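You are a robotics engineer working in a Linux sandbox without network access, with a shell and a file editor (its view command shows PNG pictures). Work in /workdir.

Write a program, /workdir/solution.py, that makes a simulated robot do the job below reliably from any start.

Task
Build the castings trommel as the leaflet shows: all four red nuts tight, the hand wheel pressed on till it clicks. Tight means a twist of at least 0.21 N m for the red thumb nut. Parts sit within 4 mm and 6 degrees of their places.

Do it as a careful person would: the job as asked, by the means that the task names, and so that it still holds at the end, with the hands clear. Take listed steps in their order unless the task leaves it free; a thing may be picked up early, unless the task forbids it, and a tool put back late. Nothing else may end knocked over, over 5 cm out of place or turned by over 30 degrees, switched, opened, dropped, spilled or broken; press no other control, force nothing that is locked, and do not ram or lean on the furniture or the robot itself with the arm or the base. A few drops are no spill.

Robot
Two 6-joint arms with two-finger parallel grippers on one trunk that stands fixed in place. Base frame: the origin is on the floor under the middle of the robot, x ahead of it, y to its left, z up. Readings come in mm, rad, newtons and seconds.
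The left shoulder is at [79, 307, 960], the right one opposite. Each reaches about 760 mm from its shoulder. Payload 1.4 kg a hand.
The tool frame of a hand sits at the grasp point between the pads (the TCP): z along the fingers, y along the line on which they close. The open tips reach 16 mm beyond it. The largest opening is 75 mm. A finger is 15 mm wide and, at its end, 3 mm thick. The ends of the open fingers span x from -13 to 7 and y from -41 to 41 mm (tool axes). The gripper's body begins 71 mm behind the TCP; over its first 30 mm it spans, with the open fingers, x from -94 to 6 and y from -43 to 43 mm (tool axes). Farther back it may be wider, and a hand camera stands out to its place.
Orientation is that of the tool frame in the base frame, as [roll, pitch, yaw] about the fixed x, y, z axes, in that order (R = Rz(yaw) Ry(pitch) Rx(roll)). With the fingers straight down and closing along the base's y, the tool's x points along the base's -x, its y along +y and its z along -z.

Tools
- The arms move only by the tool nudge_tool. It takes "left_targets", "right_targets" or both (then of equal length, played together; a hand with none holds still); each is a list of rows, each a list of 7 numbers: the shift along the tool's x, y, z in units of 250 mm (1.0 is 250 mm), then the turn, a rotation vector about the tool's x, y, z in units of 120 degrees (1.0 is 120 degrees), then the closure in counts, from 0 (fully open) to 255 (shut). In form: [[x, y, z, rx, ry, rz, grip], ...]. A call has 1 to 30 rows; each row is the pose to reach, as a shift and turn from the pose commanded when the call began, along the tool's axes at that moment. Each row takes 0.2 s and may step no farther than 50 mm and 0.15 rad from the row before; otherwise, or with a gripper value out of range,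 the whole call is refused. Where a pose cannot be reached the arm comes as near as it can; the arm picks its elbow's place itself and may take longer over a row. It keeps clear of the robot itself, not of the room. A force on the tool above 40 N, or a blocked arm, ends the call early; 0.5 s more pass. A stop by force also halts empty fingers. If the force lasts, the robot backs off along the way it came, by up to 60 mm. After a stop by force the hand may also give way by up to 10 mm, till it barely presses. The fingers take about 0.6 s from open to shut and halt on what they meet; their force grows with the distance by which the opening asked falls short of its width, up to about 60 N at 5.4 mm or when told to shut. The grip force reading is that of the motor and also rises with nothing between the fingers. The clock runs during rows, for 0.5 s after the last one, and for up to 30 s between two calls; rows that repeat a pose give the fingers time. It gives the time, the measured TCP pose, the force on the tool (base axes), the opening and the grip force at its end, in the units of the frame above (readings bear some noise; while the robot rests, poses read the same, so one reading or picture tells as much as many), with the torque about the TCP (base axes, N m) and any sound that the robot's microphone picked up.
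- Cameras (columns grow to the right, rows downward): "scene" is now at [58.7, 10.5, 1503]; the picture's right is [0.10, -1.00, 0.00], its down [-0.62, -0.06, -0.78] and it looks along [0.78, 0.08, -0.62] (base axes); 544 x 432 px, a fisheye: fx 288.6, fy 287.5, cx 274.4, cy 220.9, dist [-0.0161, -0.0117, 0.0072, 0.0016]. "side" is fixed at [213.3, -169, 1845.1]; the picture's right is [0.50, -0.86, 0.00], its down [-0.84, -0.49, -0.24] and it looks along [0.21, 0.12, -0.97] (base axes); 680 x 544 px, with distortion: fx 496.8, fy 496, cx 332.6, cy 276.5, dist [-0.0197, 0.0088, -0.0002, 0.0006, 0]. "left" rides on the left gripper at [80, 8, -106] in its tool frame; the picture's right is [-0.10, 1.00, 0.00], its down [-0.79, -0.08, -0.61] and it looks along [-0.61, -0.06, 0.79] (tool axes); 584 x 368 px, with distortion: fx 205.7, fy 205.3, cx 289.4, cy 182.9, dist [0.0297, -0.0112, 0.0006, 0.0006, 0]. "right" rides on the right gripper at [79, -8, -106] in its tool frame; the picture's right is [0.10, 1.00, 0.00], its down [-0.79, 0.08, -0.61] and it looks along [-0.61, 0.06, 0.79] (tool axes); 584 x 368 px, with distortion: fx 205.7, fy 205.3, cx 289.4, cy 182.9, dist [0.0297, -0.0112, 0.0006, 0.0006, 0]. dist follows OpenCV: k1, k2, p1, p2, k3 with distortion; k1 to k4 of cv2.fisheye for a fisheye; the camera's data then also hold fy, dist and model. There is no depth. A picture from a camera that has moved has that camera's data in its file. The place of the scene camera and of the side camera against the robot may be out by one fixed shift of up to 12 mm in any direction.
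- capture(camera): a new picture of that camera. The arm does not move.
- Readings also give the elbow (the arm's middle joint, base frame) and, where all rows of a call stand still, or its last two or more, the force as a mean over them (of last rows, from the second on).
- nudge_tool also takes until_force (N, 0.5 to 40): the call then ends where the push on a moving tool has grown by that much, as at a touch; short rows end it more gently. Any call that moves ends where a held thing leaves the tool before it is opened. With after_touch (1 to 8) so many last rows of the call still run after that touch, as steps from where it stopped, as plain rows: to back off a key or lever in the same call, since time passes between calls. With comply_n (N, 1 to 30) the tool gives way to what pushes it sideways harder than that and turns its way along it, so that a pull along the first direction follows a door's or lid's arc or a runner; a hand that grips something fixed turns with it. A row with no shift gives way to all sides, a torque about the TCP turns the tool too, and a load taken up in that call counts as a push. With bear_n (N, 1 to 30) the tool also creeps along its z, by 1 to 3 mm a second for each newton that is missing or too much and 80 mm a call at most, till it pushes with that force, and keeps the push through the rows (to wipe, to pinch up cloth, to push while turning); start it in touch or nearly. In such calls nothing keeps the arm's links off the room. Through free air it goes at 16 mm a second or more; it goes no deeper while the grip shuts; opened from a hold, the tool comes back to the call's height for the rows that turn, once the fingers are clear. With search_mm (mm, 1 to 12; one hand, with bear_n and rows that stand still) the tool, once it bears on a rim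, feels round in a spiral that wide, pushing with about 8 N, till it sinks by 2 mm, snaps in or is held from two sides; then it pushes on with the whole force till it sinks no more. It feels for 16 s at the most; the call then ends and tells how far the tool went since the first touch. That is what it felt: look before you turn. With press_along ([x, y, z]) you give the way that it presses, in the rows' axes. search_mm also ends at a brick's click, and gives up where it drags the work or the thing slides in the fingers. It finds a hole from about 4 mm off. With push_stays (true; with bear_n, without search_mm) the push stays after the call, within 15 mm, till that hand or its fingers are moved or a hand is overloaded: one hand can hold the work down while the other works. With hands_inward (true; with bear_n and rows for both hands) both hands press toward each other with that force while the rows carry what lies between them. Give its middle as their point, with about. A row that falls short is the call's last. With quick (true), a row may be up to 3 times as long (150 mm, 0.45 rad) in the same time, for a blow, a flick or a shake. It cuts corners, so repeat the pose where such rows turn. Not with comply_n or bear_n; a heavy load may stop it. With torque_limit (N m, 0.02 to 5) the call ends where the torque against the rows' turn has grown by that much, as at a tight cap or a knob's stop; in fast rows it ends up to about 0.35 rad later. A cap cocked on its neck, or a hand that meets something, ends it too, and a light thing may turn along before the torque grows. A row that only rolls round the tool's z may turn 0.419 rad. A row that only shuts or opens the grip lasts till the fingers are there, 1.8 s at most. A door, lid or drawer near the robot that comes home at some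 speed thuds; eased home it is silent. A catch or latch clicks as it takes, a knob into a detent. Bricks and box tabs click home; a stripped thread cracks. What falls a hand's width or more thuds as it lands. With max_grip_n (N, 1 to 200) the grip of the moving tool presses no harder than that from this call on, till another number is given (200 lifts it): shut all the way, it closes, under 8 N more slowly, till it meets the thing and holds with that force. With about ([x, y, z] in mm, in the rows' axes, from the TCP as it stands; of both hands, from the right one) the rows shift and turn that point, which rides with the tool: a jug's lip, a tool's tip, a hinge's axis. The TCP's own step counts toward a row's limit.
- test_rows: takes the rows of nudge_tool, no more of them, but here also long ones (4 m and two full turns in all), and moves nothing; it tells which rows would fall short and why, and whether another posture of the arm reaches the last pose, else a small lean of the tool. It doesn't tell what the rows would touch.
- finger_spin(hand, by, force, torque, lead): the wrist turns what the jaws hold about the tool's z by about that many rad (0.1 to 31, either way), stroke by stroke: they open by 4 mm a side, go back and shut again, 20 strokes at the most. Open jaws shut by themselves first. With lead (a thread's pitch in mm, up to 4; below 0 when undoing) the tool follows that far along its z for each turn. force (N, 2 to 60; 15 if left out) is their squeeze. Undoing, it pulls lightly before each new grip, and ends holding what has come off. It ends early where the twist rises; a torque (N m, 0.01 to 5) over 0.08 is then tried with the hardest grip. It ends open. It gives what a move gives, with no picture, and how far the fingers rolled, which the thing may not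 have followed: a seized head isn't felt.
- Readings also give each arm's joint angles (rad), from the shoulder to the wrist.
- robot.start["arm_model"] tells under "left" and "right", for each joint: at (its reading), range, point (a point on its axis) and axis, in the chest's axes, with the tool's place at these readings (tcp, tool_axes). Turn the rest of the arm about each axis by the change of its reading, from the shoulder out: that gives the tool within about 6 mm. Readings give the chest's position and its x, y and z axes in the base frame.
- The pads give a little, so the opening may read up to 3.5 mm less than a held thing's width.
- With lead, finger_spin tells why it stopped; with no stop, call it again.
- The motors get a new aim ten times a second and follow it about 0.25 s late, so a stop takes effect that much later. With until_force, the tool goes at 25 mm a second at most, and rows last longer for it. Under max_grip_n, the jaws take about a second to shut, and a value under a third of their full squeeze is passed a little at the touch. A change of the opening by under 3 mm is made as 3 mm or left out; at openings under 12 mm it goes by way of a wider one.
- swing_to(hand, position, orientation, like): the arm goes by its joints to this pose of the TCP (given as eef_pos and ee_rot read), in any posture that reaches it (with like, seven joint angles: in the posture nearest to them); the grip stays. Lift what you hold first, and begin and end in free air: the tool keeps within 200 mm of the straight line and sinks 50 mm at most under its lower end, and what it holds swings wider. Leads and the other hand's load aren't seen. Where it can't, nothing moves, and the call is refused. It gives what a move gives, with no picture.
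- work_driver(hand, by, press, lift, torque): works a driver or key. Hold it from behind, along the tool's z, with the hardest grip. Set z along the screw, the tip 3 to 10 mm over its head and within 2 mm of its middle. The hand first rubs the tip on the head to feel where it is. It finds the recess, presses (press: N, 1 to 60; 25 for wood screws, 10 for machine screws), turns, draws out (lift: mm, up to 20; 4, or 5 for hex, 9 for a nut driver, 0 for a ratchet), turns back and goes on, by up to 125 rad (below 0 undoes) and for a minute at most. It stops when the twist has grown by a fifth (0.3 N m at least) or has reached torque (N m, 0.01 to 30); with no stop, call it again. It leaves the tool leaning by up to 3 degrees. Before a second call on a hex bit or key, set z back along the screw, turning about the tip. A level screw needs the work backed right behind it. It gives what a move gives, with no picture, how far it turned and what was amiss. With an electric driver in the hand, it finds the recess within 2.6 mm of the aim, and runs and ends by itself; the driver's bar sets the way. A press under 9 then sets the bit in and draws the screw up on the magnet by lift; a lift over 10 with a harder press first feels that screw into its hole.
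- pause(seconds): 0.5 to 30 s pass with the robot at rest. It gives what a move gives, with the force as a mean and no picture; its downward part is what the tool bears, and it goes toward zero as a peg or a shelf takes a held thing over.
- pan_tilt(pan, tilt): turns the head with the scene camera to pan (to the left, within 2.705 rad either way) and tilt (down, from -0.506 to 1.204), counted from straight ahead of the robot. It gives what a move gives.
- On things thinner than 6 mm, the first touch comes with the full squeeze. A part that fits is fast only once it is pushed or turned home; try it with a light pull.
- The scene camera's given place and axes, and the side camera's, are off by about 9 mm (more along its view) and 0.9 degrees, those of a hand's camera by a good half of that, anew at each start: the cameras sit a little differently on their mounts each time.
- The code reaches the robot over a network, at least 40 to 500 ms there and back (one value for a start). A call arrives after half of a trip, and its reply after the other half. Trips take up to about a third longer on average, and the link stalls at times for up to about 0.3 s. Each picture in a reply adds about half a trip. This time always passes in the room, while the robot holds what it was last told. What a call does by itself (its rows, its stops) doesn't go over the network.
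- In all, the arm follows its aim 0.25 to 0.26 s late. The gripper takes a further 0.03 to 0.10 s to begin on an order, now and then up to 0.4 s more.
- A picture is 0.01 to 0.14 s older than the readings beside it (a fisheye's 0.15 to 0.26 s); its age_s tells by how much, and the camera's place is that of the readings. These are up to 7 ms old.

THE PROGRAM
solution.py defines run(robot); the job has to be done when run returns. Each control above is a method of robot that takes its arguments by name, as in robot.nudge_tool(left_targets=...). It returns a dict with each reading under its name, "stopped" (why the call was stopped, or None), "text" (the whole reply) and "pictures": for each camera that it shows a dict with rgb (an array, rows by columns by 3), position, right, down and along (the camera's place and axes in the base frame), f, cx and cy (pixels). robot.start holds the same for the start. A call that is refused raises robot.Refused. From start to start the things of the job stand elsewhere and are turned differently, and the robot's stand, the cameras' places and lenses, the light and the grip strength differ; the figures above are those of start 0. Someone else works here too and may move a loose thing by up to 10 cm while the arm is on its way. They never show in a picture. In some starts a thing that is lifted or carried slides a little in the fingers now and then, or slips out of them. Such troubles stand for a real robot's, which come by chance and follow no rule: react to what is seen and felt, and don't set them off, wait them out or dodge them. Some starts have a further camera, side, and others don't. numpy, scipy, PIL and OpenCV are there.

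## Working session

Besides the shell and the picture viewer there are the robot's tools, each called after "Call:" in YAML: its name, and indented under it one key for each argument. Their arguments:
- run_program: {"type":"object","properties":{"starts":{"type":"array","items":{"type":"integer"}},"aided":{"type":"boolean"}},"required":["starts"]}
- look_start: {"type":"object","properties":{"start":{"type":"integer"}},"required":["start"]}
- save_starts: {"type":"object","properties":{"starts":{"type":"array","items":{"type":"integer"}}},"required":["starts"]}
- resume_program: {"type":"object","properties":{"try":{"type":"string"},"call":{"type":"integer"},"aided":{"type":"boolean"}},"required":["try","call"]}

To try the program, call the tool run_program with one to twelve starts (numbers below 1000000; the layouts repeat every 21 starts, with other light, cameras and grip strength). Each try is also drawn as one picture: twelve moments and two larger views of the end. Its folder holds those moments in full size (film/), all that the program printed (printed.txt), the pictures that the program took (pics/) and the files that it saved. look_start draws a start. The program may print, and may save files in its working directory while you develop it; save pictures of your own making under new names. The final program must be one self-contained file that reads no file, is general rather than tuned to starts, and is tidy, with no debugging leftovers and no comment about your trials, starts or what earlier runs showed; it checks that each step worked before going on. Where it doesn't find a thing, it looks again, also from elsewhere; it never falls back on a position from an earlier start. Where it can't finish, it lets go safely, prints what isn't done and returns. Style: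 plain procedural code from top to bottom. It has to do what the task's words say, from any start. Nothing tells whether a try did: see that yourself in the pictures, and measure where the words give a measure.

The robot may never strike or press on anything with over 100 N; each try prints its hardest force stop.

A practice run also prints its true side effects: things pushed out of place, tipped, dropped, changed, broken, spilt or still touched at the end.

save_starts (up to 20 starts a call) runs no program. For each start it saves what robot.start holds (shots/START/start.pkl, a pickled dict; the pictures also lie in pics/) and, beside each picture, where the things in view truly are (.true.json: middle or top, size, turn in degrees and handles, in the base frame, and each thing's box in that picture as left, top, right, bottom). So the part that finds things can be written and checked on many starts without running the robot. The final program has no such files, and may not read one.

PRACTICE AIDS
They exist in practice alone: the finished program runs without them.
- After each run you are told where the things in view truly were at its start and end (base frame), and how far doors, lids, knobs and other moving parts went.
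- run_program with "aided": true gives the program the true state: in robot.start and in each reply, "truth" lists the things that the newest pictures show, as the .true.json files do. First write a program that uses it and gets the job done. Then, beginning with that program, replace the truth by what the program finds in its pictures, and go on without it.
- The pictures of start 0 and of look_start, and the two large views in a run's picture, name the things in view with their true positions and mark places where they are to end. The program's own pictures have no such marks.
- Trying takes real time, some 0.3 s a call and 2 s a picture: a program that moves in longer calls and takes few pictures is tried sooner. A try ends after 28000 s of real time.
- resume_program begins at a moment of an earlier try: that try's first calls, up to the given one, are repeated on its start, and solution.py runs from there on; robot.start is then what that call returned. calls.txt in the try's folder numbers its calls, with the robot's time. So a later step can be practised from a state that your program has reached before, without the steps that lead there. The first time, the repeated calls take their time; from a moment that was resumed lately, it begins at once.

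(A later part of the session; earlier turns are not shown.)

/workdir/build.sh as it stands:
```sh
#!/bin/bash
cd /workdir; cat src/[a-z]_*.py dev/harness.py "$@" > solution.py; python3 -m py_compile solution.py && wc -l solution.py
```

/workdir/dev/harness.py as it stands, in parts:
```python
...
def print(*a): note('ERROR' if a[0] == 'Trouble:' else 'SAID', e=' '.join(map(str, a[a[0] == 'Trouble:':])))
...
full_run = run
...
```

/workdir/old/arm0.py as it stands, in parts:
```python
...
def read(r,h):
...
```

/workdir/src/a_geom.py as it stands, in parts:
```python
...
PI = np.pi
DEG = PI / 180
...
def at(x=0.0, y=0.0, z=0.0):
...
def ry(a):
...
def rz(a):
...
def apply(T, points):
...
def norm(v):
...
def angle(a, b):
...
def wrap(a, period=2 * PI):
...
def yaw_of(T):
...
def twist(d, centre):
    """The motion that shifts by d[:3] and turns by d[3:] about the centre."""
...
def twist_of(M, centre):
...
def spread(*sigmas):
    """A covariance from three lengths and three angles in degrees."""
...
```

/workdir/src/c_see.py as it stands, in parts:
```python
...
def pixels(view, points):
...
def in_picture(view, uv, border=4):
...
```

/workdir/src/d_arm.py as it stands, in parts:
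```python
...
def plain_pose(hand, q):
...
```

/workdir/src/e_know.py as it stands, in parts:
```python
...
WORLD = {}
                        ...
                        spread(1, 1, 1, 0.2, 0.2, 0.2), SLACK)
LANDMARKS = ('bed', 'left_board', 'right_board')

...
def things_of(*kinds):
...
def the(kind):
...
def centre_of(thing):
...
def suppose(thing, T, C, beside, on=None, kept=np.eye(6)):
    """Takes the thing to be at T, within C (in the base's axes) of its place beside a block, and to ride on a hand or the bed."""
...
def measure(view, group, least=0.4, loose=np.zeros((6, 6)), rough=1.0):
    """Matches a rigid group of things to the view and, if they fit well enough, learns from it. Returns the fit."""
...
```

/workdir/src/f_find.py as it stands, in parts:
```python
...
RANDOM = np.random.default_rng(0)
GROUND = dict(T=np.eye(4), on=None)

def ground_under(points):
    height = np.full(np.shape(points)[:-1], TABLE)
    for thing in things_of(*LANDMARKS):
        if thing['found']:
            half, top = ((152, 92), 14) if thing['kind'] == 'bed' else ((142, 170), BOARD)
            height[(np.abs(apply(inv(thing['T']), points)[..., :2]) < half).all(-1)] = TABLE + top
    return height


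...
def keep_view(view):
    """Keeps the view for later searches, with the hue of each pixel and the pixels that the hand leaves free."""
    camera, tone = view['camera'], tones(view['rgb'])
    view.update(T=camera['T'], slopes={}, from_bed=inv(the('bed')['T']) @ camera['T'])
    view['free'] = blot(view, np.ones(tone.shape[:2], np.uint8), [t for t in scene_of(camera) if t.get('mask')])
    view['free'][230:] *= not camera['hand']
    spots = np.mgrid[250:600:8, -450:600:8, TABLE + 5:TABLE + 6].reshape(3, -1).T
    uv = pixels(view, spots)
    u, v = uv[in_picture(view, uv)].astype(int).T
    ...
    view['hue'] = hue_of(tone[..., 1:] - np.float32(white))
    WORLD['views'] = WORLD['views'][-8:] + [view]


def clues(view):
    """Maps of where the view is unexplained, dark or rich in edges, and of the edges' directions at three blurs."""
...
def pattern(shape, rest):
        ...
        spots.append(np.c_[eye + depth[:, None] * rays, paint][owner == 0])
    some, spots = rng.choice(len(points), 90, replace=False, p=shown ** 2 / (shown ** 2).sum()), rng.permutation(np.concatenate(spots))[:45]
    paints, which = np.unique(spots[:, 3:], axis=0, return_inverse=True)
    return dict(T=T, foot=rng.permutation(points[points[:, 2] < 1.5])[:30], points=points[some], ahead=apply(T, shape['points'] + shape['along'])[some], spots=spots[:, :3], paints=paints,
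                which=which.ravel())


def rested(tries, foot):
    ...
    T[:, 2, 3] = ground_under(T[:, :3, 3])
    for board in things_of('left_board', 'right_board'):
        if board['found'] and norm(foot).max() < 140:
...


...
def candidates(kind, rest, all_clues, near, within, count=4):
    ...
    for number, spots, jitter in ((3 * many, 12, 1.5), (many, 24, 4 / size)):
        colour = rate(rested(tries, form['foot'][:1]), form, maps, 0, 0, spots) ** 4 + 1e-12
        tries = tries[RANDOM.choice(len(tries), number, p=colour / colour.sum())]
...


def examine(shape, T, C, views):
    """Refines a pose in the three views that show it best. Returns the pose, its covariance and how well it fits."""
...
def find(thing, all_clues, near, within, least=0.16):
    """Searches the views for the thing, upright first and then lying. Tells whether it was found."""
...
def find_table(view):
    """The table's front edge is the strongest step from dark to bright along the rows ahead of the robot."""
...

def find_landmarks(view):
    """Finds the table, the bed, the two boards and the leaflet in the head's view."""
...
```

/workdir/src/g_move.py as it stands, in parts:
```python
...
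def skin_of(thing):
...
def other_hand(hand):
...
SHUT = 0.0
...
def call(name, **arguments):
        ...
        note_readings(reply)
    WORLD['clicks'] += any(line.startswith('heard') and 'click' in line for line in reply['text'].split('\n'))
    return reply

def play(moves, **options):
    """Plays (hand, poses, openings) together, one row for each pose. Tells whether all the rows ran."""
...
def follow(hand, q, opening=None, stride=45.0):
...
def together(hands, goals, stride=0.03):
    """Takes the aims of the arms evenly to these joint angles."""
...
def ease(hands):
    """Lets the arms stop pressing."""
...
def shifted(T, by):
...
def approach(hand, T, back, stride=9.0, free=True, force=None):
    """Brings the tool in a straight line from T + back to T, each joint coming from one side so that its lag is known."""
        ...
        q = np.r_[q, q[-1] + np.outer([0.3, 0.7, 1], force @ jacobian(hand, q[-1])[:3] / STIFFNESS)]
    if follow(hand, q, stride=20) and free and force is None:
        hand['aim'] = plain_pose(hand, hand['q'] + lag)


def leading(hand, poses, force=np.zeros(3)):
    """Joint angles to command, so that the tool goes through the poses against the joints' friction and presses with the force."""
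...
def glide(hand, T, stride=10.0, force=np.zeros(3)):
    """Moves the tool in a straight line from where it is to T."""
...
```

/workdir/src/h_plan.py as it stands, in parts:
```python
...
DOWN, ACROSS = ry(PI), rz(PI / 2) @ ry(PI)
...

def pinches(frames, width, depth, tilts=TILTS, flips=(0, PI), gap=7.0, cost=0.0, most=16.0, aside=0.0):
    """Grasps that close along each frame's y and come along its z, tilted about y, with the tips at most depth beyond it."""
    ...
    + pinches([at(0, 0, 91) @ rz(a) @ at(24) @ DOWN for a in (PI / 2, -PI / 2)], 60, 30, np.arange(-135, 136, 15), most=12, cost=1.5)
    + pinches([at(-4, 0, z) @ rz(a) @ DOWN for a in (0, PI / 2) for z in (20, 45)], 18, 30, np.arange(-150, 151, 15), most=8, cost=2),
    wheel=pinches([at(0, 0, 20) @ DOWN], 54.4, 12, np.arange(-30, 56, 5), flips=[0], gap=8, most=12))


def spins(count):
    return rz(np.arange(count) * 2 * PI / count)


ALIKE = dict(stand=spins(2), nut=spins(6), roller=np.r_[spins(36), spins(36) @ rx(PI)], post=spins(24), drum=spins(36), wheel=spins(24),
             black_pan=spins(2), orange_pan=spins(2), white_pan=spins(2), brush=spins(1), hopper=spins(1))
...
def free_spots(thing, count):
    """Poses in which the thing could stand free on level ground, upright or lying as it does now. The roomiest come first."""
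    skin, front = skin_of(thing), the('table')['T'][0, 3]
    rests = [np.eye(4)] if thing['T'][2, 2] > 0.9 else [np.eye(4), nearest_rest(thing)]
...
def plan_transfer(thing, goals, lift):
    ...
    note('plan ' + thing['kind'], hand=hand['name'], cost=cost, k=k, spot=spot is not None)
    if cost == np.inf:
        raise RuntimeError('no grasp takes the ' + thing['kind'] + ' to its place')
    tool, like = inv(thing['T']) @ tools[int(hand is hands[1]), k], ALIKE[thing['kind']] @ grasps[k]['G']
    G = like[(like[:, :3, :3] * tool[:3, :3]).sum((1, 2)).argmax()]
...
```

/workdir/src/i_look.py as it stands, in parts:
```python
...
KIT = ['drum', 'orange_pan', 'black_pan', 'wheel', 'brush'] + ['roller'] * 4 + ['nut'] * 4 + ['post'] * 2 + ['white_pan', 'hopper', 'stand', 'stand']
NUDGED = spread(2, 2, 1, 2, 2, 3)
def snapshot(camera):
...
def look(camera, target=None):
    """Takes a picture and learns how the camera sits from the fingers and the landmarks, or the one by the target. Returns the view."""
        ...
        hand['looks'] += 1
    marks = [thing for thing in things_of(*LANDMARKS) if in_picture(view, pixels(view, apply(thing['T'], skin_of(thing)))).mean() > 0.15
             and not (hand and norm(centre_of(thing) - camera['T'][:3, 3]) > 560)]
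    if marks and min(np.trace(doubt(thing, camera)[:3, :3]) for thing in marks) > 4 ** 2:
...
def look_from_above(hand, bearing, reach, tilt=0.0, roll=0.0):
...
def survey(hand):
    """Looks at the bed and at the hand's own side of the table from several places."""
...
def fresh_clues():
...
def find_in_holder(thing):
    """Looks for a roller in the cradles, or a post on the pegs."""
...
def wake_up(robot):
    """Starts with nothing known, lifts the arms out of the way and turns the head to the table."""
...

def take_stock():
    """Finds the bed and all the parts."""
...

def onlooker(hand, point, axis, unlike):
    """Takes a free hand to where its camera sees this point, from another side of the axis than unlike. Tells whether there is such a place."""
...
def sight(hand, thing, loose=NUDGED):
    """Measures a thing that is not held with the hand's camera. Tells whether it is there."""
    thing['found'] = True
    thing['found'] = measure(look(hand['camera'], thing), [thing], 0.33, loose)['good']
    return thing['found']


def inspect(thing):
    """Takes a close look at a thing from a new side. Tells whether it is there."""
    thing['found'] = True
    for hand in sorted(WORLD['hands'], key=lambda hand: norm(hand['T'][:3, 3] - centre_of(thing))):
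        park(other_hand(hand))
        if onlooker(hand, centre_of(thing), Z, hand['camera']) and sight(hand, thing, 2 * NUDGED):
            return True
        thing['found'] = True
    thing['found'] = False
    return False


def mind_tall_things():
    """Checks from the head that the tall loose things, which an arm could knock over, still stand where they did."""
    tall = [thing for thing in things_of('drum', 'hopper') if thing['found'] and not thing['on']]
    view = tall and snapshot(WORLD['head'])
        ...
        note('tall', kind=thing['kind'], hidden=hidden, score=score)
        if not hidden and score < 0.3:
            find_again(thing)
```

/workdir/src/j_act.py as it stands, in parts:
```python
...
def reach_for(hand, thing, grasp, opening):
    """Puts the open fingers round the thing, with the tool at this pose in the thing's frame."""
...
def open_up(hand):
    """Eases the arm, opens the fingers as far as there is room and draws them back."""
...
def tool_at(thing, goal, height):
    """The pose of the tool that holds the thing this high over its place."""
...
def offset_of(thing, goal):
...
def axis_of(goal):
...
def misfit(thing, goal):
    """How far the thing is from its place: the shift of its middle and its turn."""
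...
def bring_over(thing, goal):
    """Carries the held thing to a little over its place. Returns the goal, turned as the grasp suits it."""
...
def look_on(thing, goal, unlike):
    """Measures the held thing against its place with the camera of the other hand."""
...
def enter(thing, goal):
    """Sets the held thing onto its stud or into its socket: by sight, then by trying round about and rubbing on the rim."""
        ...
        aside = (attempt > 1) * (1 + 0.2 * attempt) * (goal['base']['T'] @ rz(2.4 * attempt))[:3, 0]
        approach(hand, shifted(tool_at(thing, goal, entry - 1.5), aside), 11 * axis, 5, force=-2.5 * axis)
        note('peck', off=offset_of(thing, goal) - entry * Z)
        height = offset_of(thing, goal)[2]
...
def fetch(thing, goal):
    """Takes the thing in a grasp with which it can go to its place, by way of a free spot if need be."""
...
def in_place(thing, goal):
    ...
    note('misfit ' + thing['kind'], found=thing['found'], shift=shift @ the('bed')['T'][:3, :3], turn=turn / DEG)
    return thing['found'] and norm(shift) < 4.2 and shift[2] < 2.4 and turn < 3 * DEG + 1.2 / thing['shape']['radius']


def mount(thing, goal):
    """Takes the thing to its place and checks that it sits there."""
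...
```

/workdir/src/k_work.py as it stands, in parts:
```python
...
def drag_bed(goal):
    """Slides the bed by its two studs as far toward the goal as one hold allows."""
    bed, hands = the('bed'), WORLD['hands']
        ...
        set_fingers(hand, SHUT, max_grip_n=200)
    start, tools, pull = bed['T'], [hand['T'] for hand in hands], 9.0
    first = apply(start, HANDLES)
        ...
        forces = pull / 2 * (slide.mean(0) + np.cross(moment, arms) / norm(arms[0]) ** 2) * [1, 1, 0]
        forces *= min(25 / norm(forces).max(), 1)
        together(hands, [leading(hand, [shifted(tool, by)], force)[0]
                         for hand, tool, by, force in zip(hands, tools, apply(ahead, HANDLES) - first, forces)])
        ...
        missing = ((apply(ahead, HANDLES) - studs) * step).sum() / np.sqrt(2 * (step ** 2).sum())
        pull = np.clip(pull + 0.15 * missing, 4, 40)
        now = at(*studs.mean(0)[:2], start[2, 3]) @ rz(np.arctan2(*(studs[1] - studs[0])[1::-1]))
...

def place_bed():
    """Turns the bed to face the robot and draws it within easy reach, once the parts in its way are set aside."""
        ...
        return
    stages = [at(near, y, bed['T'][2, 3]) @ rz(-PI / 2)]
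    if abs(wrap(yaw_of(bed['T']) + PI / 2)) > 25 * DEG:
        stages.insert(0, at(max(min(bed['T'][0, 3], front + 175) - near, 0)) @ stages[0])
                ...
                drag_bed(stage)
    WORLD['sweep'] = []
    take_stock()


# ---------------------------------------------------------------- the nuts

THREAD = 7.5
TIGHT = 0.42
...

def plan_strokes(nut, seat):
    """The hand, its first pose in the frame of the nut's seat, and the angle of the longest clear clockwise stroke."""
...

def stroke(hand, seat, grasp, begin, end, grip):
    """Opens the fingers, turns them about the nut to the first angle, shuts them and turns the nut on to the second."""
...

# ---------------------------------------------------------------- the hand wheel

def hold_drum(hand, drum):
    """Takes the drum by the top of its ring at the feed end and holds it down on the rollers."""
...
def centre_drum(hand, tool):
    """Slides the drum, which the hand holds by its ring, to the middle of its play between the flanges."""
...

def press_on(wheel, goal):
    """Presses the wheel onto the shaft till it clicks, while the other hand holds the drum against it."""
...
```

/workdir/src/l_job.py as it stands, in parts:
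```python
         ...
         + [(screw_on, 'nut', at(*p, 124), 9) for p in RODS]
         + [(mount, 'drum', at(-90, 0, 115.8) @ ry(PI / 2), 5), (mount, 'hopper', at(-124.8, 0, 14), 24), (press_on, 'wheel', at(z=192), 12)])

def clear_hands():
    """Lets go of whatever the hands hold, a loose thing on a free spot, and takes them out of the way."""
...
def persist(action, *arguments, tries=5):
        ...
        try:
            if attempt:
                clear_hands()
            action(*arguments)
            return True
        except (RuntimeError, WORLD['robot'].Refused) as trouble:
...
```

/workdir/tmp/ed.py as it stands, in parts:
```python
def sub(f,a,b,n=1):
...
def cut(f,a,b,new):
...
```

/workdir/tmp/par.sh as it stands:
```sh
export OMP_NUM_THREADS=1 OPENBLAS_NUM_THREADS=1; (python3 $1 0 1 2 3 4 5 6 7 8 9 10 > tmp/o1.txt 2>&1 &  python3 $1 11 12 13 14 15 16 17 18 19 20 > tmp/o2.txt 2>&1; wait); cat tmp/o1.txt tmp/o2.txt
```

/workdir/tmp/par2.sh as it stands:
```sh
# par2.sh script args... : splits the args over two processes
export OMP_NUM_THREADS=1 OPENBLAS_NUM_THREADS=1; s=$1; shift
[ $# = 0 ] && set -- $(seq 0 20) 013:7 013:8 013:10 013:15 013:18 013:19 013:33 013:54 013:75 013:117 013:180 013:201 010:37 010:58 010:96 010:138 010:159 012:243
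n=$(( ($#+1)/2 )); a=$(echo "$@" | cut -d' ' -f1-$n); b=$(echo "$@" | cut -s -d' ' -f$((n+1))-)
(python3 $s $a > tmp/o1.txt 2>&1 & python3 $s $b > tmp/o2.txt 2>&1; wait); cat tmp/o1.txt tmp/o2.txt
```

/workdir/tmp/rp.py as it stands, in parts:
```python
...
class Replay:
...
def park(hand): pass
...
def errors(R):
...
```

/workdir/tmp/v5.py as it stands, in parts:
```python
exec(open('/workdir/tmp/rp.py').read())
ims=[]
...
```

```bash
cd /workdir && export OMP_NUM_THREADS=1 OPENBLAS_NUM_THREADS=1 && mkdir -p old/c7 && cp src/*.py old/c7/ && cat tmp/ed.py && python3 - <<'E'
exec(open('/workdir/tmp/ed.py').read())
# ---- finder
sub('f',"""    some, spots = rng.choice(len(points), 90, replace=False, p=shown ** 2 / (shown ** 2).sum()), rng.permutation(np.concatenate(spots))[:45]
    paints, which = np.unique(spots[:, 3:], axis=0, return_inverse=True)
    return dict(T=T, foot=rng.permutation(points[points[:, 2] < 1.5])[:30], points=points[some], ahead=apply(T, shape['points'] + shape['along'])[some], spots=spots[:, :3], paints=paints,
                which=which.ravel())""",
"""    shown *= 1 + (np.abs(points[:, :2]).max(1) > 140)
    some, spots = rng.choice(len(points), 90, replace=False, p=shown ** 2 / (shown ** 2).sum()), rng.permutation(np.concatenate(spots))[:45]
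    paints, which = np.unique(spots[:, 3:], axis=0, return_inverse=True)
    return dict(T=T, foot=rng.permutation(points[points[:, 2] < 1.5])[:30], points=points[some],
                ahead=apply(T, shape['points'] + shape['along'])[some], spots=spots[:, :3], paints=paints, which=which.ravel())""")
sub('f',"form, maps, 0, 0, spots) ** 4 + 1e-12","form, maps, 0, 0, spots) ** 4 * (tries[:, 0] > table_front()) + 1e-12")
sub('f',"def ground_under(points):","""def table_front():
    return the('table')['T'][0, 3]


def ground_under(points):""")
s=open('src/f_find.py').read(); i=s.index('def find_landmarks')
s=s[:i]+'''def fit_at(thing, T):
    """How well the kept views bear out that the thing is about here."""
    found, thing['found'] = thing['found'], False
    fit = examine(thing['shape'], T, spread(3, 3, 0.5, 0.1, 0.1, 2), WORLD['views'])[2]
    thing['found'] = found
    return fit


def tell_ends_apart():
    """The bed's outline is the same either way round. Takes it to lie the way that its ribs and rods fit."""
    bed = the('bed')
    fits = [fit_at(bed, bed['T'] @ rz(turn)) for turn in (0, PI)]
    note('ends', fits=100 * np.array(fits))
    if fits[1] > fits[0]:
        suppose(bed, bed['T'] @ rz(PI), spread(3, 3, 0.1, 0.05, 0.05, 2), bed)


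def find_boards(all_clues):
    for board, side in zip(things_of(*BOARDS), (1, -1)):
        if not board['found']:
            find(board, all_clues, (table_front() + 220, the('bed')['T'][1, 3] + 320 * side, -PI / 2), (100, 180, 0.12), 0.07)
'''
open('src/f_find.py','w').write(s.replace("things_of('left_board', 'right_board')","things_of(*BOARDS)"))
sub('e',"LANDMARKS = ('bed', 'left_board', 'right_board')","BOARDS = ('left_board', 'right_board')\nLANDMARKS = ('bed', *BOARDS)")
sub('i',"""    marks = [thing for thing in things_of(*LANDMARKS) if in_picture(view, pixels(view, apply(thing['T'], skin_of(thing)))).mean() > 0.15
             and not (hand""","""    marks = [thing for thing in things_of(*LANDMARKS) if in_picture(view, pixels(view, apply(thing['T'], skin_of(thing)))).mean() > 0.15
             and thing['found'] and not (hand""")
cut('i','def take_stock','def onlooker','''def head_view():
    """Takes the arms out of the way and begins the kept views anew with one from the head."""
    for hand in WORLD['hands']:
        park(hand)
    WORLD['views'] = []
    keep_view(snapshot(WORLD['head']))
    return WORLD['views'][0]


def find_landmarks():
    """Finds the table, the bed, the boards and the leaflet from the head, and makes sure of them with the hands' cameras."""
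    view, bed = head_view(), the('bed')
    for thing in WORLD['things']:
        thing['found'] = False
    find_table(view)
    measure(view, things_of('table'), 0.05, rough=8)
    seen = [clues(view)]
    if not (find(bed, seen, (table_front() + 250, 50, 0), (200, 400, PI), 0.1) or find(bed, seen, (500, 50, 0), (300, 600, PI), 0.06)):
        raise RuntimeError('the bed was not found')
    find_boards(seen)
    find(the('leaflet'), seen, (table_front() + 420, bed['T'][1, 3], 0), (120, 300, 0.3), 0.07)
    tell_ends_apart()
    for thing in WORLD['things']:
        thing['found'] |= bool(thing['on'])
        if thing['found'] and thing['kind'] in LANDMARKS:
            measure(view, [thing], 0.25, rough=2)
    for _ in range(3):
        for hand in WORLD['hands'][::-1]:
            survey(hand)
        all_clues = fresh_clues()
        tell_ends_apart()
        for board in things_of(*BOARDS):
            note('board', fit=100 * fit_at(board, board['T']))
            board['found'] = board['found'] and fit_at(board, board['T']) > 0.33
        if all(board['found'] for board in things_of(*BOARDS)):
            return all_clues
        find_boards(fresh_clues())
    raise RuntimeError('the two boards were not found')


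def search(thing, all_clues, reaches, least=0.16):
    """Searches ever farther round the place where the thing was last seen, or round its board. Tells whether it was found."""
    board = the('left_board' if thing['kind'] in ('drum', 'hopper', 'stand', 'roller') else 'right_board')
    if not thing['T'][:3, 3].any():
        thing['T'] = thing['local'] = at(40) @ board['T']
        reaches = reaches[-1:]
    return find_in_holder(thing) or any(find(thing, all_clues, centre_of(thing) * [1, 1, 0], (reach, reach, PI), least) for reach in reaches)


def take_stock():
    """Finds the bed and all the parts."""
    all_clues = find_landmarks()
    for thing in things_of(*dict.fromkeys(KIT)):
        if not thing['found']:
            search(thing, all_clues, (55, 280))


def find_again(thing):
    """Searches new pictures for a thing that is not where it was: from above its last place, then from all round."""
    thing['found'], last = False, centre_of(thing)
    near, far = sorted(WORLD['hands'], key=lambda hand: norm(last - hand['shoulder']))
    x, y, _ = last - near['shoulder']
    measure(head_view(), things_of('bed'), 0.25, rough=2)
    for roll in RANDOM.uniform((-0.8, 0.2), (-0.2, 0.8)):
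        look_from_above(near, np.arctan2(y, x), np.clip(np.hypot(x, y) - 70, 230, 450), np.hypot(x, y) / 2500, roll)
    for hand, reaches, least in ((None, [115], 0.18), (near, [115, 300], 0.16), (far, [115, 300, 600], 0.12)):
        if hand:
            survey(hand)
        if search(thing, fresh_clues(), reaches, least):
            return
    raise RuntimeError('the ' + thing['kind'] + ' was not found')


''')
sub('f',"WORLD['views'] = WORLD['views'][-8:] + [view]","WORLD['views'] = WORLD['views'][:1] + WORLD['views'][1:][-9:] + [view]")
sub('i',"""    thing['found'] = measure(look(hand['camera'], thing), [thing], 0.33, loose)['good']
    return thing['found']""","""    there = measure(look(hand['camera'], thing), [thing], 0.33, loose)['good']
    thing['found'] = there or bool(thing['on']) or thing['kind'] in LANDMARKS
    return there""")
s=open('src/i_look.py').read()
s+='''

def mind_landmarks():
    """Checks from the head that the bed and the boards lie where they did, and takes stock anew if not."""
    view = head_view()
    if not all(thing['found'] and measure(view, [thing], 0.25, rough=3)['good'] for thing in things_of(*LANDMARKS)):
        take_stock()
'''
open('src/i_look.py','w').write(s)
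sub('h',"skin_of(thing), the('table')['T'][0, 3]","skin_of(thing), table_front()")
sub('h',"""18, 30, np.arange(-150, 151, 15), most=8, cost=2),""","""18, 30, np.arange(-150, 151, 15), most=8, cost=2)
    + pinches(at(-4, 0, 12) @ spins(4) @ DOWN, 18, 30, np.arange(115, 136, 4), flips=[0], most=5, cost=4),""")
s=open('src/h_plan.py').read(); d='''def spins(count):
    return rz(np.arange(count) * 2 * PI / count)


'''
s=s.replace(d,'').replace('def pinches(',d+'def pinches(',1)
s=s.replace("""    if cost == np.inf:
        raise RuntimeError('no grasp""","""    if cost == np.inf:
        thing['found'] = False
        raise RuntimeError('no grasp""")
open('src/h_plan.py','w').write(s)
E
cat > tmp/ts.py <<'E'
exec(open('/workdir/tmp/rp.py').read())
import time
N=[]
def note(tag,**k): N.append(' '.join(str(np.rint(v).astype(int)) for v in k.values()))
for run in sys.argv[1:]:
    R=Replay(run); WORLD.clear(); wake_up(R); t0=time.time(); N.clear()
    try: take_stock()
    except Exception as e: print(run,repr(e),N); continue
    print(run,*N,errors(R),'%.0fs'%(time.time()-t0),flush=True)
    if ':' not in run: WORLD['views']=[]; pickle.dump({k:v for k,v in WORLD.items() if k!='robot'},open('tmp/d%s.pkl'%run,'wb'))
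E
time sh tmp/par2.sh tmp/ts.py
```

```text
def sub(f,a,b,n=1):
    f=__import__('glob').glob('/workdir/src/%s_*.py'%f)[0] if len(f)==1 else f
    s=open(f).read(); assert a in s,(f,a); open(f,'w').write(s.replace(a,b) if n==0 else s.replace(a,b,n))
def cut(f,a,b,new):
    f=__import__('glob').glob('/workdir/src/%s_*.py'%f)[0] if len(f)==1 else f
    s=open(f).read(); i=s.index(a); j=s.index(b,i+1) if b else len(s); open(f,'w').write(s[:i]+new+s[j:])
0 [50 43] [55 43] 44 39 bed 4 13 0d | drum s13 e55? 17s
1 [46 39] [52 45] 51 49 bed 6 -20 0d 14s
2 [46 38] [58 47] 55 48 bed 1 -17 -1d 15s
3 [48 41] [50 41] 52 39 bed 5 12 -0d | stand s21 e2 15s
4 [39 34] [57 47] 55 50 bed 7 2 1d | stand s21 e3 | stand s25 e20 25s
5 [37 34] [56 43] 45 49 bed 5 18 -0d 19s
6 [43 37] [55 46] 47 48 bed -1 6 -0d | stand s21 e1 20s
7 [42 37] [49 42] 43 40 bed -13 -9 0d | stand s20 e1 22s
8 [35 34] [49 55] 51 43 bed 13 -5 -1d | nut s22 e0 20s
9 [43 38] [59 53] 48 49 bed 4 -12 0d 20s
10 [46 41] [58 47] 48 45 bed -14 -6 -0d | nut s20 e0 | white s18 e4 | stand s21 e3 29s
11 [44 39] [58 49] 53 50 bed -2 2 0d 18s
12 [47 39] [55 43] 48 46 bed 16 -6 -0d 17s
13 [50 43] [55 47] 50 48 bed 6 24 1d 18s
14 [46 39] [57 47] 52 48 bed -9 -3 -0d 18s
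15 [54 45] [55 46] 45 48 bed -13 9 0d 20s
16 [43 40] [58 48] 51 49 bed 5 4 -1d 16s
17 [47 39] [54 44] 51 46 bed 3 -11 -1d 18s
18 [33 30] [56 44] 53 42 bed 34 -2 -1d | drum s28 e9 | white s24 e11 | hoppe s18 e6 | stand s22 e7 33s
19 [44 36] [45 38] 54 47 bed -4 -9 -0d | stand s21 e1 20s
20 [35 27] [54 42] 54 44 bed 21 20 -0d 16s
013:7 [42 36] [52 43] 42 41 bed -13 -9 0d | stand s18 e1 16s
013:8 [39 36] [55 49] 52 44 bed 1 -15 -1d | stand s21 e5 13s
013:10 [44 40] [59 45] 48 46 bed -12 1 0d | brush s22 e4 | nut s21 e0 | white s22 e5 | stand s19 e2 | stand s17 e8 23s
013:15 [52 43] [57 48] 46 48 bed -13 10 1d | nut s21 e0 22s
013:18 [39 37] [54 44] 51 47 bed 17 19 -1d | nut s22 e0 | hoppe s19 e3 32s
013:19 [32 30] [40 45] 54 49 bed -11 -12 -1d 19s
013:33 [49 41] [58 45] 54 47 bed 7 -14 0d 18s
013:54 [48 39] [60 45] 53 42 bed 1 -9 -0d | stand s22 e2 20s
013:75 [35 32] [56 47] 52 46 bed 10 2 -1d | white s25 e10 19s
013:117 [46 42] [52 41] 48 45 bed 19 -14 -0d | stand s21 e1 22s
013:180 [37 32] [58 48] 55 48 bed 14 6 -0d 23s
013:201 [42 35] [56 45] 48 37 bed -7 -17 -0d 17s
010:37 [47 40] [54 45] 43 48 bed -10 -1 -1d | stand s22 e7 18s
010:58 [53 45] [60 50] 49 53 bed -7 -5 -0d 19s
010:96 [49 41] [59 47] 54 51 bed 12 -10 0d 18s
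010:138 [33 32] [51 43] 40 34 bed 5 4 -1d | drum s32 e9 | black s38 e10 | white s25 e10 | hoppe s26 e9 | stand s18 e5 22s
010:159 [46 39] [58 48] 53 48 bed 20 -3 -1d | black s44 e9 | white s27 e12 19s
012:243 [40 37] [56 46] 54 44 bed -4 -4 -1d | white s27 e10 21s
real	6m37.973s
user	12m34.190s
sys	0m2.348s
```

```bash
cd /workdir && export OMP_NUM_THREADS=1 OPENBLAS_NUM_THREADS=1 && grep -h 'out of reach' runs/013*/log.txt | cut -c1-420 | head -3; python3 - <<'E'
exec(open('/workdir/tmp/ed.py').read())
sub('i',"""    tell_ends_apart()
    for thing in WORLD['things']:
        thing['found'] |=""","""    for thing in WORLD['things']:
        thing['found'] |=""")
sub('i',"""    for _ in range(3):
        for hand in WORLD['hands'][::-1]:
            survey(hand)
        all_clues = fresh_clues()
        tell_ends_apart()
""","""    for least in (0.33, 0.28, 0.2):
        for hand in WORLD['hands'][::-1]:
            survey(hand)
        all_clues = fresh_clues()
        tell_ends_apart()
""")
sub('i',"fit_at(board, board['T']) > 0.33","fit_at(board, board['T']) > least")
sub('i',"""    tall = [thing for thing in things_of('drum', 'hopper') if thing['found'] and not thing['on']]""","""    tall = [thing for thing in things_of('drum', 'hopper') if not thing['on']]""")
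sub('i',"        if not hidden and score < 0.3:","        if not thing['found'] or (score < 0.28 and not hidden and thing['T'][2, 2] > 0.9):")
sub('g',"""    if follow(hand, q, stride=20) and free and force is None:
        hand['aim'] = plain_pose(hand, hand['q'] + lag)
""","""    done = follow(hand, q, stride=20)
    if done and free and force is None:
        hand['aim'] = plain_pose(hand, hand['q'] + lag)
    return done
""")
sub('j',"""        approach(hand, shifted(tool_at(thing, goal, entry - 1.5), aside), 11 * axis, 5, force=-2.5 * axis)
""","""        if not approach(hand, shifted(tool_at(thing, goal, entry - 1.5), aside), 11 * axis, 5, force=-2.5 * axis):
            break
""")
# ---- bed
sub('k',"[hand['T'] for hand in hands], 9.0","[hand['T'] for hand in hands], 5.0")
sub('k',"""        forces *= min(25 / norm(forces).max(), 1)
""","""        forces += min(0.8 * pull, 7) * Z
""")
sub('k',"np.clip(pull + 0.15 * missing, 4, 40)","np.clip(pull + 0.08 * missing, 3, 20)")
sub('k','"""Slides the bed by its two studs as far toward the goal as one hold allows."""','"""Slides the bed by its two studs, bearing part of its weight, as far toward the goal as one hold allows."""')
sub('k',"things_of('left_board', 'right_board')","things_of(*BOARDS)",0)
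cut('k','def place_bed','    stages = [at(near','''def askew():
    return abs(wrap(yaw_of(the('bed')['T']) + PI / 2))


def place_bed():
    """Turns the bed to face the robot and draws it within easy reach, once the parts in its way are set aside."""
    bed, front, WORLD['sweep'] = the('bed'), table_front(), []
    y, near = np.mean([board['T'][1, 3] for board in things_of(*BOARDS)]), np.clip(front + 110, 410, 430)
    if askew() < 12 * DEG and bed['T'][0, 3] < near + 48:
        return
    mind_tall_things()
''')
sub('k',"    if abs(wrap(yaw_of(bed['T']) + PI / 2)) > 25 * DEG:","    if askew() > 25 * DEG:")
sub('k',"""    WORLD['sweep'] = []
    take_stock()
""","""    WORLD['sweep'] = []
    take_stock()
    if askew() > 12 * DEG or bed['T'][0, 3] > near + 48:
        raise RuntimeError('the bed has not come within easy reach')
""")
# ---- nuts
cut('k','THREAD = 7.5','def plan_strokes','''THREAD, PITCH = 7.5, 1.25
RUNNING_GRIP = 25.0
# The twist that a tight nut must show: the 0.21 N m asked for, the joints' friction in the reading, and a margin.
TIGHT = 0.95


''')
cut('k','def stroke(','# ---------------------------------------------------------------- the hand wheel','''def stroke(hand, seat, grasp, sweep, grip):
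    """Opens the fingers, turns them back about the nut, shuts them and turns the nut on by this angle."""
    now = sweep / 2 + wrap(-yaw_of(inv(seat) @ hand['T'] @ inv(grasp)) - sweep / 2)
    back, forth = (np.linspace(a, b, int(abs(b - a) / 0.33) + 2)[1:] for a, b in ((now, 0), (0, sweep)))
    rows = list(plain_pose(hand, leading(hand, seat @ rz(-np.r_[back, forth]) @ grasp, -Z)))
    rows = [hand['aim']] + rows[:len(back)] + [rows[len(back) - 1]] * 2 + rows[len(back):]
    play([(hand, rows, [38.0] * (len(back) + 2) + [SHUT] * (len(forth) + 1))], quick=True, max_grip_n=grip)


def tighten(hand, seat, grasp, sweep):
    """Turns the nut on in small steps with the hardest grip, till it is tight or the stroke ends. Returns the greatest twist."""
    stroke(hand, seat, grasp, 0.0, 200)
    tool, turn, twists = inv(seat) @ hand['T'], 0.0, [0.0]
    while turn < sweep and twists[-1] < TIGHT:
        turn += np.clip((TIGHT + 0.3 - twists[-1]) / 8, 0.05, 0.12)
        follow(hand, leading(hand, [seat @ rz(-turn) @ tool]))
        twists.append(hand['torque'][2])
    note('snug', w=hand['width'], r=np.rint(100 * np.array(twists[1:])).astype(int))
    ease([hand])
    return max(twists)


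def nut_height(hand, nut, goal, guess):
    """Measures how high the nut is over its seat."""
    bed = goal['base']
    T = bed['T'] @ goal['place'] @ at(z=guess) @ rz(yaw_of(inv(bed['T']) @ hand['T'] @ ACROSS))
    suppose(nut, T, spread(0.4, 0.4, 2.5, 0.7, 0.7, 15), bed, bed)
    if not measure(look(hand['camera'], bed), [nut], 0.3)['good'] and not inspect(nut):
        suppose(nut, nut['T'], NUDGED, GROUND)
        nut['found'] = False
        raise RuntimeError('a nut has come off')
    note('nut height', h=offset_of(nut, goal)[2])
    return offset_of(nut, goal)[2]


def screw_on(nut, goal):
    """Sets the nut on its thread, runs it down with a grip that slips before it can harm the thread, and tightens it."""
    bed = goal['base']
    if not nut['on']:
        mount(nut, dict(goal, place=goal['place'] @ at(z=THREAD)))
    hand, grasp, sweep = plan_strokes(nut, bed['T'] @ goal['place'])
    park(other_hand(hand))
    reach_for(hand, bed, goal['place'] @ grasp, 38.0)
    seat, twists, tight = bed['T'] @ goal['place'], [], False
    for _ in range(round(min(offset_of(nut, goal)[2] + 1, THREAD + 0.3) / PITCH * 2 * PI / sweep)):
        stroke(hand, seat, grasp, sweep, RUNNING_GRIP)
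        note('stroke', by=(_ + 1) * sweep / 2 / PI, M=hand['torque'][2], w=hand['width'], miss=twist_of(hand['T'] @ inv(seat @ rz(-sweep) @ grasp), apply(seat, 11 * Z)) / [1, 1, 1, DEG, DEG, DEG])
    while len(twists) < 9 and not tight:
        twists.append(tighten(hand, seat, grasp, sweep))
        tight = twists[-1] >= TIGHT or sum(twist > 0.7 * TIGHT for twist in twists) > 3
    open_up(hand)
    if nut_height(hand, nut, goal, 0 if tight else 3) > 2.5 or not tight:
        raise RuntimeError('a nut is not tight on its seat')


''')
cut('k','def press_on',None,'''def squeeze(wheel, goal, ring, force):
    """Pushes the wheel onto the shaft, or pulls it, while the other hand holds against it. Returns the wheel's height over its place."""
    hand, axis, height = wheel['hand'], axis_of(goal), max(offset_of(wheel, goal)[2], 0)
    helper = other_hand(hand)
    together([hand, helper], [leading(hand, [tool_at(wheel, goal, height - np.sign(force))], -force * axis)[0],
                              leading(helper, [shifted(ring, -Z)], 0.9 * force * axis - (5 + 0.3 * abs(force)) * Z)[0]], 0.02)
    note('press', F=force, off=offset_of(wheel, goal), tilt=misfit(wheel, goal)[1] / DEG, helper=(helper['T'] - ring)[:3, 3], w=helper['width'])
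    return offset_of(wheel, goal)[2]


def press_on(wheel, goal):
    """Presses the wheel onto the shaft till it clicks, tries it with a light pull, and sets the drum right again."""
    drum = goal['base']
    if not wheel['on']:
        fetch(wheel, goal)
        hand, goal = wheel['hand'], bring_over(wheel, goal)
        helper, clicks = other_hand(hand), WORLD['clicks']
        approach(hand, tool_at(wheel, goal, goal['entry'] + 8), 12 * axis_of(goal))
        look_on(wheel, goal, hand['camera'])
        ring = hold_drum(helper, drum)
        enter(wheel, goal)
        seat(wheel, goal)
        for force in range(6, 37, 3):
            if squeeze(wheel, goal, ring, force) > 16 - force > 0 or WORLD['clicks'] > clicks:
                break
        ease([hand, helper])
        fast = all(squeeze(wheel, goal, ring, -pull) < 4 + 0.6 * pull for pull in ([5] if WORLD['clicks'] > clicks else [5, 10]))
        ease([hand, helper])
        if not fast:
            glide(hand, tool_at(wheel, goal, goal['entry'] + 12), 4)
            raise RuntimeError('the wheel is not fast on the shaft')
        open_up(hand)
        suppose(wheel, drum['T'] @ goal['place'], NUDGED / 4, drum, drum)
    else:
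        helper = WORLD['hands'][0]
        ring = hold_drum(helper, drum)
    centre_drum(helper, ring)
    open_up(helper)
    check_place(helper, drum, dict(base=the('bed'), place=DRUM_PLACE))
''')
sub('k','def hold_drum',"DRUM_PLACE = at(-90, 0, 115.8) @ ry(PI / 2)\n\n\ndef hold_drum")
sub('l',"(mount, 'drum', at(-90, 0, 115.8) @ ry(PI / 2), 5)","(mount, 'drum', DRUM_PLACE, 5)")
cut('j','def mount(',None,'''def check_place(hand, thing, goal):
    if not (sight(hand, thing) and in_place(thing, goal) or any(inspect(thing) and in_place(thing, goal) for _ in range(2))):
        raise RuntimeError('the ' + thing['kind'] + ' does not sit in its place')


def mount(thing, goal):
    """Takes the thing to its place and checks that it sits there."""
    fetch(thing, goal)
    hand, goal = thing['hand'], bring_over(thing, goal)
    enter(thing, goal)
    park(other_hand(hand))
    seat(thing, goal)
    open_up(hand)
    check_place(hand, thing, goal)
    suppose(thing, thing['T'], np.zeros((6, 6)), thing, goal['base'])
''')
sub('j',"    return thing['found'] and norm(shift) < 4.2","    return norm(shift) < 4.2")
cut('i','def inspect','def mind_tall','''def inspect(thing):
    """Takes a close look at a thing from a new side. Tells whether it is there."""
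    for hand in sorted(WORLD['hands'], key=lambda hand: norm(hand['T'][:3, 3] - centre_of(thing))):
        thing['found'] = True
        park(other_hand(hand))
        if onlooker(hand, centre_of(thing), Z, hand['camera']) and sight(hand, thing, 2 * NUDGED):
            return True
    thing['found'] = bool(thing['on'])
    return False


''')
sub('g',"line.startswith('heard') and 'click' in line","line.startswith('heard') and ('click' in line or 'snap' in line)")
sub('l',"""            if attempt:
                clear_hands()
""","""            if attempt:
                clear_hands()
                mind_landmarks()
""")
E
cat tmp/fake.py | cut -c1-220
```

```text
  43   110 !! nudge_tool stopped=None text=left hand out of reach, approached as far as the arm can: row 5 (row 5: the arm can't take that pose from this posture; short by 12.0 mm and 0.035 rad) | left joints allow a turn about the tool's z of: [0.0, 0.0]
# smoke test of solution.py (dev build) with a kinematic fake robot: python3 tmp/fake.py START...
import sys,os,pickle,time
for S in map(int,sys.argv[1:]):
    d='/tmp/fk_start%d'%S; os.makedirs(d,exist_ok=True); os.chdir(d); G={'__name__':'sol'}
    exec(compile(open('/workdir/solution.py').read(),'solution.py','exec'),G)
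    exec('''
class Robot:
    Refused=ValueError; t=0
    def __init__(s):
        s.h=[dict(shoulder=np.array([60,300*k,960.]),q=PARKED*[k,1,1,1,1,1],w=75.,side=k,name=n) for k,n in((1,'left'),(-1,'right'))]; s.start=s.reply()
    def reply(s,text=''):
        r=dict(t=s.t,stopped=None,text=text)
        for h in s.h:
            T=plain_pose(h,h['q']); q=h['q']; k=-h['side']; n=h['name']
            r.update({n+'_eef_pos':T[:3,3],n+'_ee_rot':Rotation.from_matrix(T[:3,:3]).as_euler('xyz'),n+'_width':h['w'],n+'_ft_torque':[0,0,0.6*(DEV.get('strokes',0)>2)],n+'_force':[0,0,0],n+'_joint angles':[k*q[0],q[1],
        return r
    def nudge_tool(s,**k):
        DEV['strokes']=DEV.get('strokes',0)+1 if k.get('quick') else 0 if 'max_grip_n' in k else DEV.get('strokes',0)
        for h in s.h:
            rows=k.get(h['name']+'_targets')
            if rows:
                rows=np.array(rows); assert 1<=len(rows)<=30 and np.isfinite(rows).all(); P=np.array([np.eye(4)]+[pose(rotv(r[3:6]*120*DEG),r[:3]*250) for r in rows]); D=inv(P[:-1])@P[1:]; f=3 if k.get('quick') else 1
                assert norm(D[:,:3,3]).max()<50*f and Rotation.from_matrix(D[:,:3,:3]).magnitude().max()<.15*f
                h['q']=plain_joints(h,plain_pose(h,h['q'])@P[-1]); o=(255-rows[-1,6])/3.4; h['w']=o if o>0.1 else h['w'] if h.get('shut') else WORLD.pop('due',9.); h['shut']=o<=0.1; n=len(rows)
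        s.t+=n*.2+.9; return s.reply('heard: click' if len([a for a in k if 'targets' in a])>1 else '')
    def pause(s,**k): return s.reply()
    pan_tilt=pause
    def capture(s,camera):
        s.t+=.6; return dict(s.reply(),pictures={camera:dict(rgb=np.zeros((368,584,3),np.uint8),right=X,down=Y,along=Z,position=0*X,f=205.,cx=290.,cy=183.)})
def match(view,group,scene,centre,C,count=3,most=400):
    np.linalg.cholesky(C+1e-12*np.eye(6)); return dict(d=np.zeros(6),centre=centre,info=inv(spread(1,1,1,1,1,1)),pull=np.zeros(6),score=.6,count=50)
def take_stock():
    if WORLD.get('stocked'): return [park(h) for h in WORLD['hands']]
    r=WORLD['robot']; WORLD.update(pickle.load(open('/workdir/tmp/d%d.pkl'%(START%21),'rb')),robot=r,stocked=True); WORLD['head']=[b for b in WORLD['blocks'] if b.get('name')=='scene'][0]
    for t in WORLD['things']: t['shape']=SHAPES[t['kind']]
    for b in WORLD['blocks']:
        if 'hand' in b: b.setdefault('on',b['hand'])
    note_readings(r.reply())
    for h in WORLD['hands']: h.update(aim=plain_pose(h,h['q']),looks=0)
def find(t,*a,**k): t['found']=t['T'][2,3]>0; return t['found']
def fresh_clues(): return []
def keep_view(v): pass
def rub(hand,tool,axis,*a,_r=rub,**k): _r(hand,tool,axis,*a,**k); glide(hand,shifted(tool,-5*axis))
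def pick_up(t,p,_p=pick_up): WORLD['due']=p['width']; _p(t,p)
BACKLASH=BACKLASH*1e-3; STIFFNESS=STIFFNESS*30
def checkpoint(tag): pass
def _flush(): pass
t0=time.time(); R=Robot(); run(R)
L=open('log.txt').read()
import re
out=['%s %s%.1f#%s%s'%(m[0][:3],m[1][0],float(m[2]),m[3],'*'*(m[4]=='True')) if m[0] else 'ERR(%s)'%m[5] if m[5] else 'D(%s)'%m[6].replace('gap=','').replace('tilts=','') for m in re.findall(r'plan (\\w+) hand=(\\w+) cos
__import__('builtins').print(START,'cpu %.0f sim %.0f'%(time.time()-t0,R.t),' '.join(out),L[L.index('CRASH'):][-700:] if 'CRASH' in L else '',flush=True)
''',G)
```

```bash
cd /workdir && export OMP_NUM_THREADS=1 OPENBLAS_NUM_THREADS=1 && sed -i "s/0.6\*(DEV.get('strokes',0)>2)/1.0/; s/^def keep_view(v): pass/def keep_view(v): WORLD['views'].append(v)/" tmp/fake.py && cat > dev/x5.py <<'E'
def experiment(robot): full_run(robot)
E
./build.sh dev/x5.py && time sh tmp/par.sh tmp/fake.py | sed 's/#[0-9]*//g; s/ \([lr]\)\([0-9]\)/\1\2/g; s/[a-z]*[lr][01]\.[0-9] //g' | cut -c1-330
```

```text
2199 solution.py
0 cpu 12 sim 600 D(0.00 65.80 [30. 40.]) strl60.0 strr60.0 rol linf ERR(no grasp takes the roller to its place) ll_clues, centre_of(thing) * [1, 1, 0], (reach, reach, PI), least) for reach in reaches)
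           ~~~~~~~~~~~~~~^^^^^^^
  File "solution.py", line 1418, in find_in_holder
    T, C, fit = examine(thing['shape'], T, spread(2, 2, 1, 2, 2, 2), WORLD['views'])
                ~~~~~~~^^^^^^^^^^^^^^^^^^^^^^^^^^^^^^^^^^^^^^^^^^^^^^^^^^^^^^^^^^^^^
  File "solution.py", line 880, in examine
    for view in sorted(views, key=worth)[:-4:-1]:
                ~~~~~~^^^^^^^^^^^^^^^^^^
  File "solution.py", line 878, in worth
    return (sample(view['free'], uv[None])[0] * in_picture(view, uv)).mean() * view['focal'][0] / norm(view['T'][:3, 3] - T[:3, 3])
                   ~~~~^^^^^^^^
KeyError: 'free'


1 cpu 26 sim 1443 D(0.00 64.35 [30. 40.]) strl60.0 strl60.0 brur4.7 strl127.5 strl105.0 hopl5.5* 
2 cpu 22 sim 1356 D(0.00 63.96 [30. 40.]) strl60.0 strr60.0 brur7.2 strl142.5 strl112.5 drul3.6 
3 cpu 16 sim 952 D(0.00 65.90 [30. 40.]) strl60.0 strl60.0 bru linf ERR(no grasp takes the brush to its place) bru linf ERR(no grasp takes the brush to its place) bru linf ERR(no grasp takes the brush to its place) bru linf ERR(no grasp takes the brush to its place) bru linf ERR(no grasp takes the brush to its place) 
4 cpu 6 sim 172 D(0.00 65.76 [30. 40.]) stal3.5 sta linf ERR(no grasp takes the stand to its place) sta linf ERR(no grasp takes the stand to its place) sta linf ERR(no grasp takes the stand to its place) sta linf ERR(no grasp takes the stand to its place) sta linf ERR(no grasp takes the stand to its place) 
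5 cpu 23 sim 1409 D(0.00 55.95 [30. 30.]) stal3.0 strl60.0 strl60.0 brur5.0* strl135.0 strl127.5 
6 cpu 26 sim 1471 D(0.00 64.35 [30. 40.]) strl60.0 strr60.0 brur2.8 strl120.0 strr120.0 hopl7.8* 
7 cpu 26 sim 1384 D(2.31 55.31 [50. 40.]) D(0.00 55.51 [30. 30.]) stal6.0* strl60.0 strr60.0 roll3.0 roll2.6 strl112.5 strr97.5 dru linf ERR(no grasp takes the drum to its place) dru linf ERR(no grasp takes the drum to its place) dru linf ERR(no grasp takes the drum to its place) dru linf ERR(no grasp takes the drum to its place
8 cpu 30 sim 1488 D(2.75 53.64 [50. 50.]) D(0.00 55.78 [30. 30.]) strl60.0 strr60.0 brur7.5 strl135.0 strl112.5 drul2.4 
9 cpu 30 sim 1440 D(1.48 62.94 [50. 40.]) strl60.0 strr60.0 strl120.0 strl97.5 
10 cpu 26 sim 1076 D(1.43 39.25 [50. 50.]) D(0.00 55.89 [30. 30.]) stal12.7* strl60.0 strr60.0 bru linf ERR(no grasp takes the brush to its place) bru linf ERR(no grasp takes the brush to its place) bru linf ERR(no grasp takes the brush to its place) bru linf ERR(no grasp takes the brush to its place) bru linf ERR(no grasp takes
11 cpu 21 sim 1376 stal3.0 stal3.5 strl60.0 strr60.0 brur5.0* strl105.0 strr90.0 drul3.5 
12 cpu 21 sim 1340 stal3.5 strl60.0 strl60.0 brur2.0 strl120.0 strl105.0 
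13 cpu 25 sim 1298 D(1.17 47.12 [30. 40.]) strl60.0 strl60.0 brur4.2 strl180.0 strl142.5 dru linf ERR(no grasp takes the drum to its place) dru linf ERR(no grasp takes the drum to its place) dru linf ERR(no grasp takes the drum to its place) dru linf ERR(no grasp takes the drum to its place) dru linf ERR(no grasp takes the drum 
14 cpu 18 sim 937 D(0.00 65.89 [30. 40.]) stal3.8 strl60.0 strr60.0 bru linf ERR(no grasp takes the brush to its place) bru linf ERR(no grasp takes the brush to its place) bru linf ERR(no grasp takes the brush to its place) bru linf ERR(no grasp takes the brush to its place) bru linf ERR(no grasp takes the brush to its place) 
15 cpu 18 sim 455 D(0.49 56.17 [50. 50.]) D(0.00 56.11 [30. 30.]) strl60.0 nut linf ERR(no grasp takes the nut to its place) nut linf ERR(no grasp takes the nut to its place) nut linf ERR(no grasp takes the nut to its place) nut linf ERR(no grasp takes the nut to its place) nut linf ERR(no grasp takes the nut to its place) 
16 cpu 28 sim 1403 D(0.12 56.16 [40. 30.]) D(0.00 55.99 [30. 30.]) stal3.6 strl60.0 strr60.0 strl135.0 strr112.5 drul2.4 
17 cpu 24 sim 1402 D(0.30 67.34 [30. 40.]) stal3.5 strl60.0 strl60.0 strl120.0 strl97.5 
18 cpu 20 sim 1019 D(3.61 26.82 [30. 50.]) D(0.00 64.98 [30. 40.]) strl60.0 strl60.0 bru linf ERR(no grasp takes the brush to its place) bru linf ERR(no grasp takes the brush to its place) bru linf ERR(no grasp takes the brush to its place) bru linf ERR(no grasp takes the brush to its place) bru linf ERR(no grasp takes the brush
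19 cpu 27 sim 1279 D(0.25 67.05 [30. 40.]) stal3.5 stal3.0 strl60.0 strr60.0 strl142.5 strl120.0 dru linf ERR(no grasp takes the drum to its place) dru linf ERR(no grasp takes the drum to its place) dru linf ERR(no grasp takes the drum to its place) dru linf ERR(no grasp takes the drum to its place) dru linf ERR(no grasp takes t
20 cpu 16 sim 830 D(0.23 60.24 [50. 50.]) strl60.0 strr60.0 whi linf ERR(no grasp takes the white_pan to its place) whi linf ERR(no grasp takes the white_pan to its place) whi linf ERR(no grasp takes the white_pan to its place) whi linf ERR(no grasp takes the white_pan to its place) whi linf ERR(no grasp takes the white_pan to i
real	4m8.276s
user	7m30.550s
sys	0m4.850s
```

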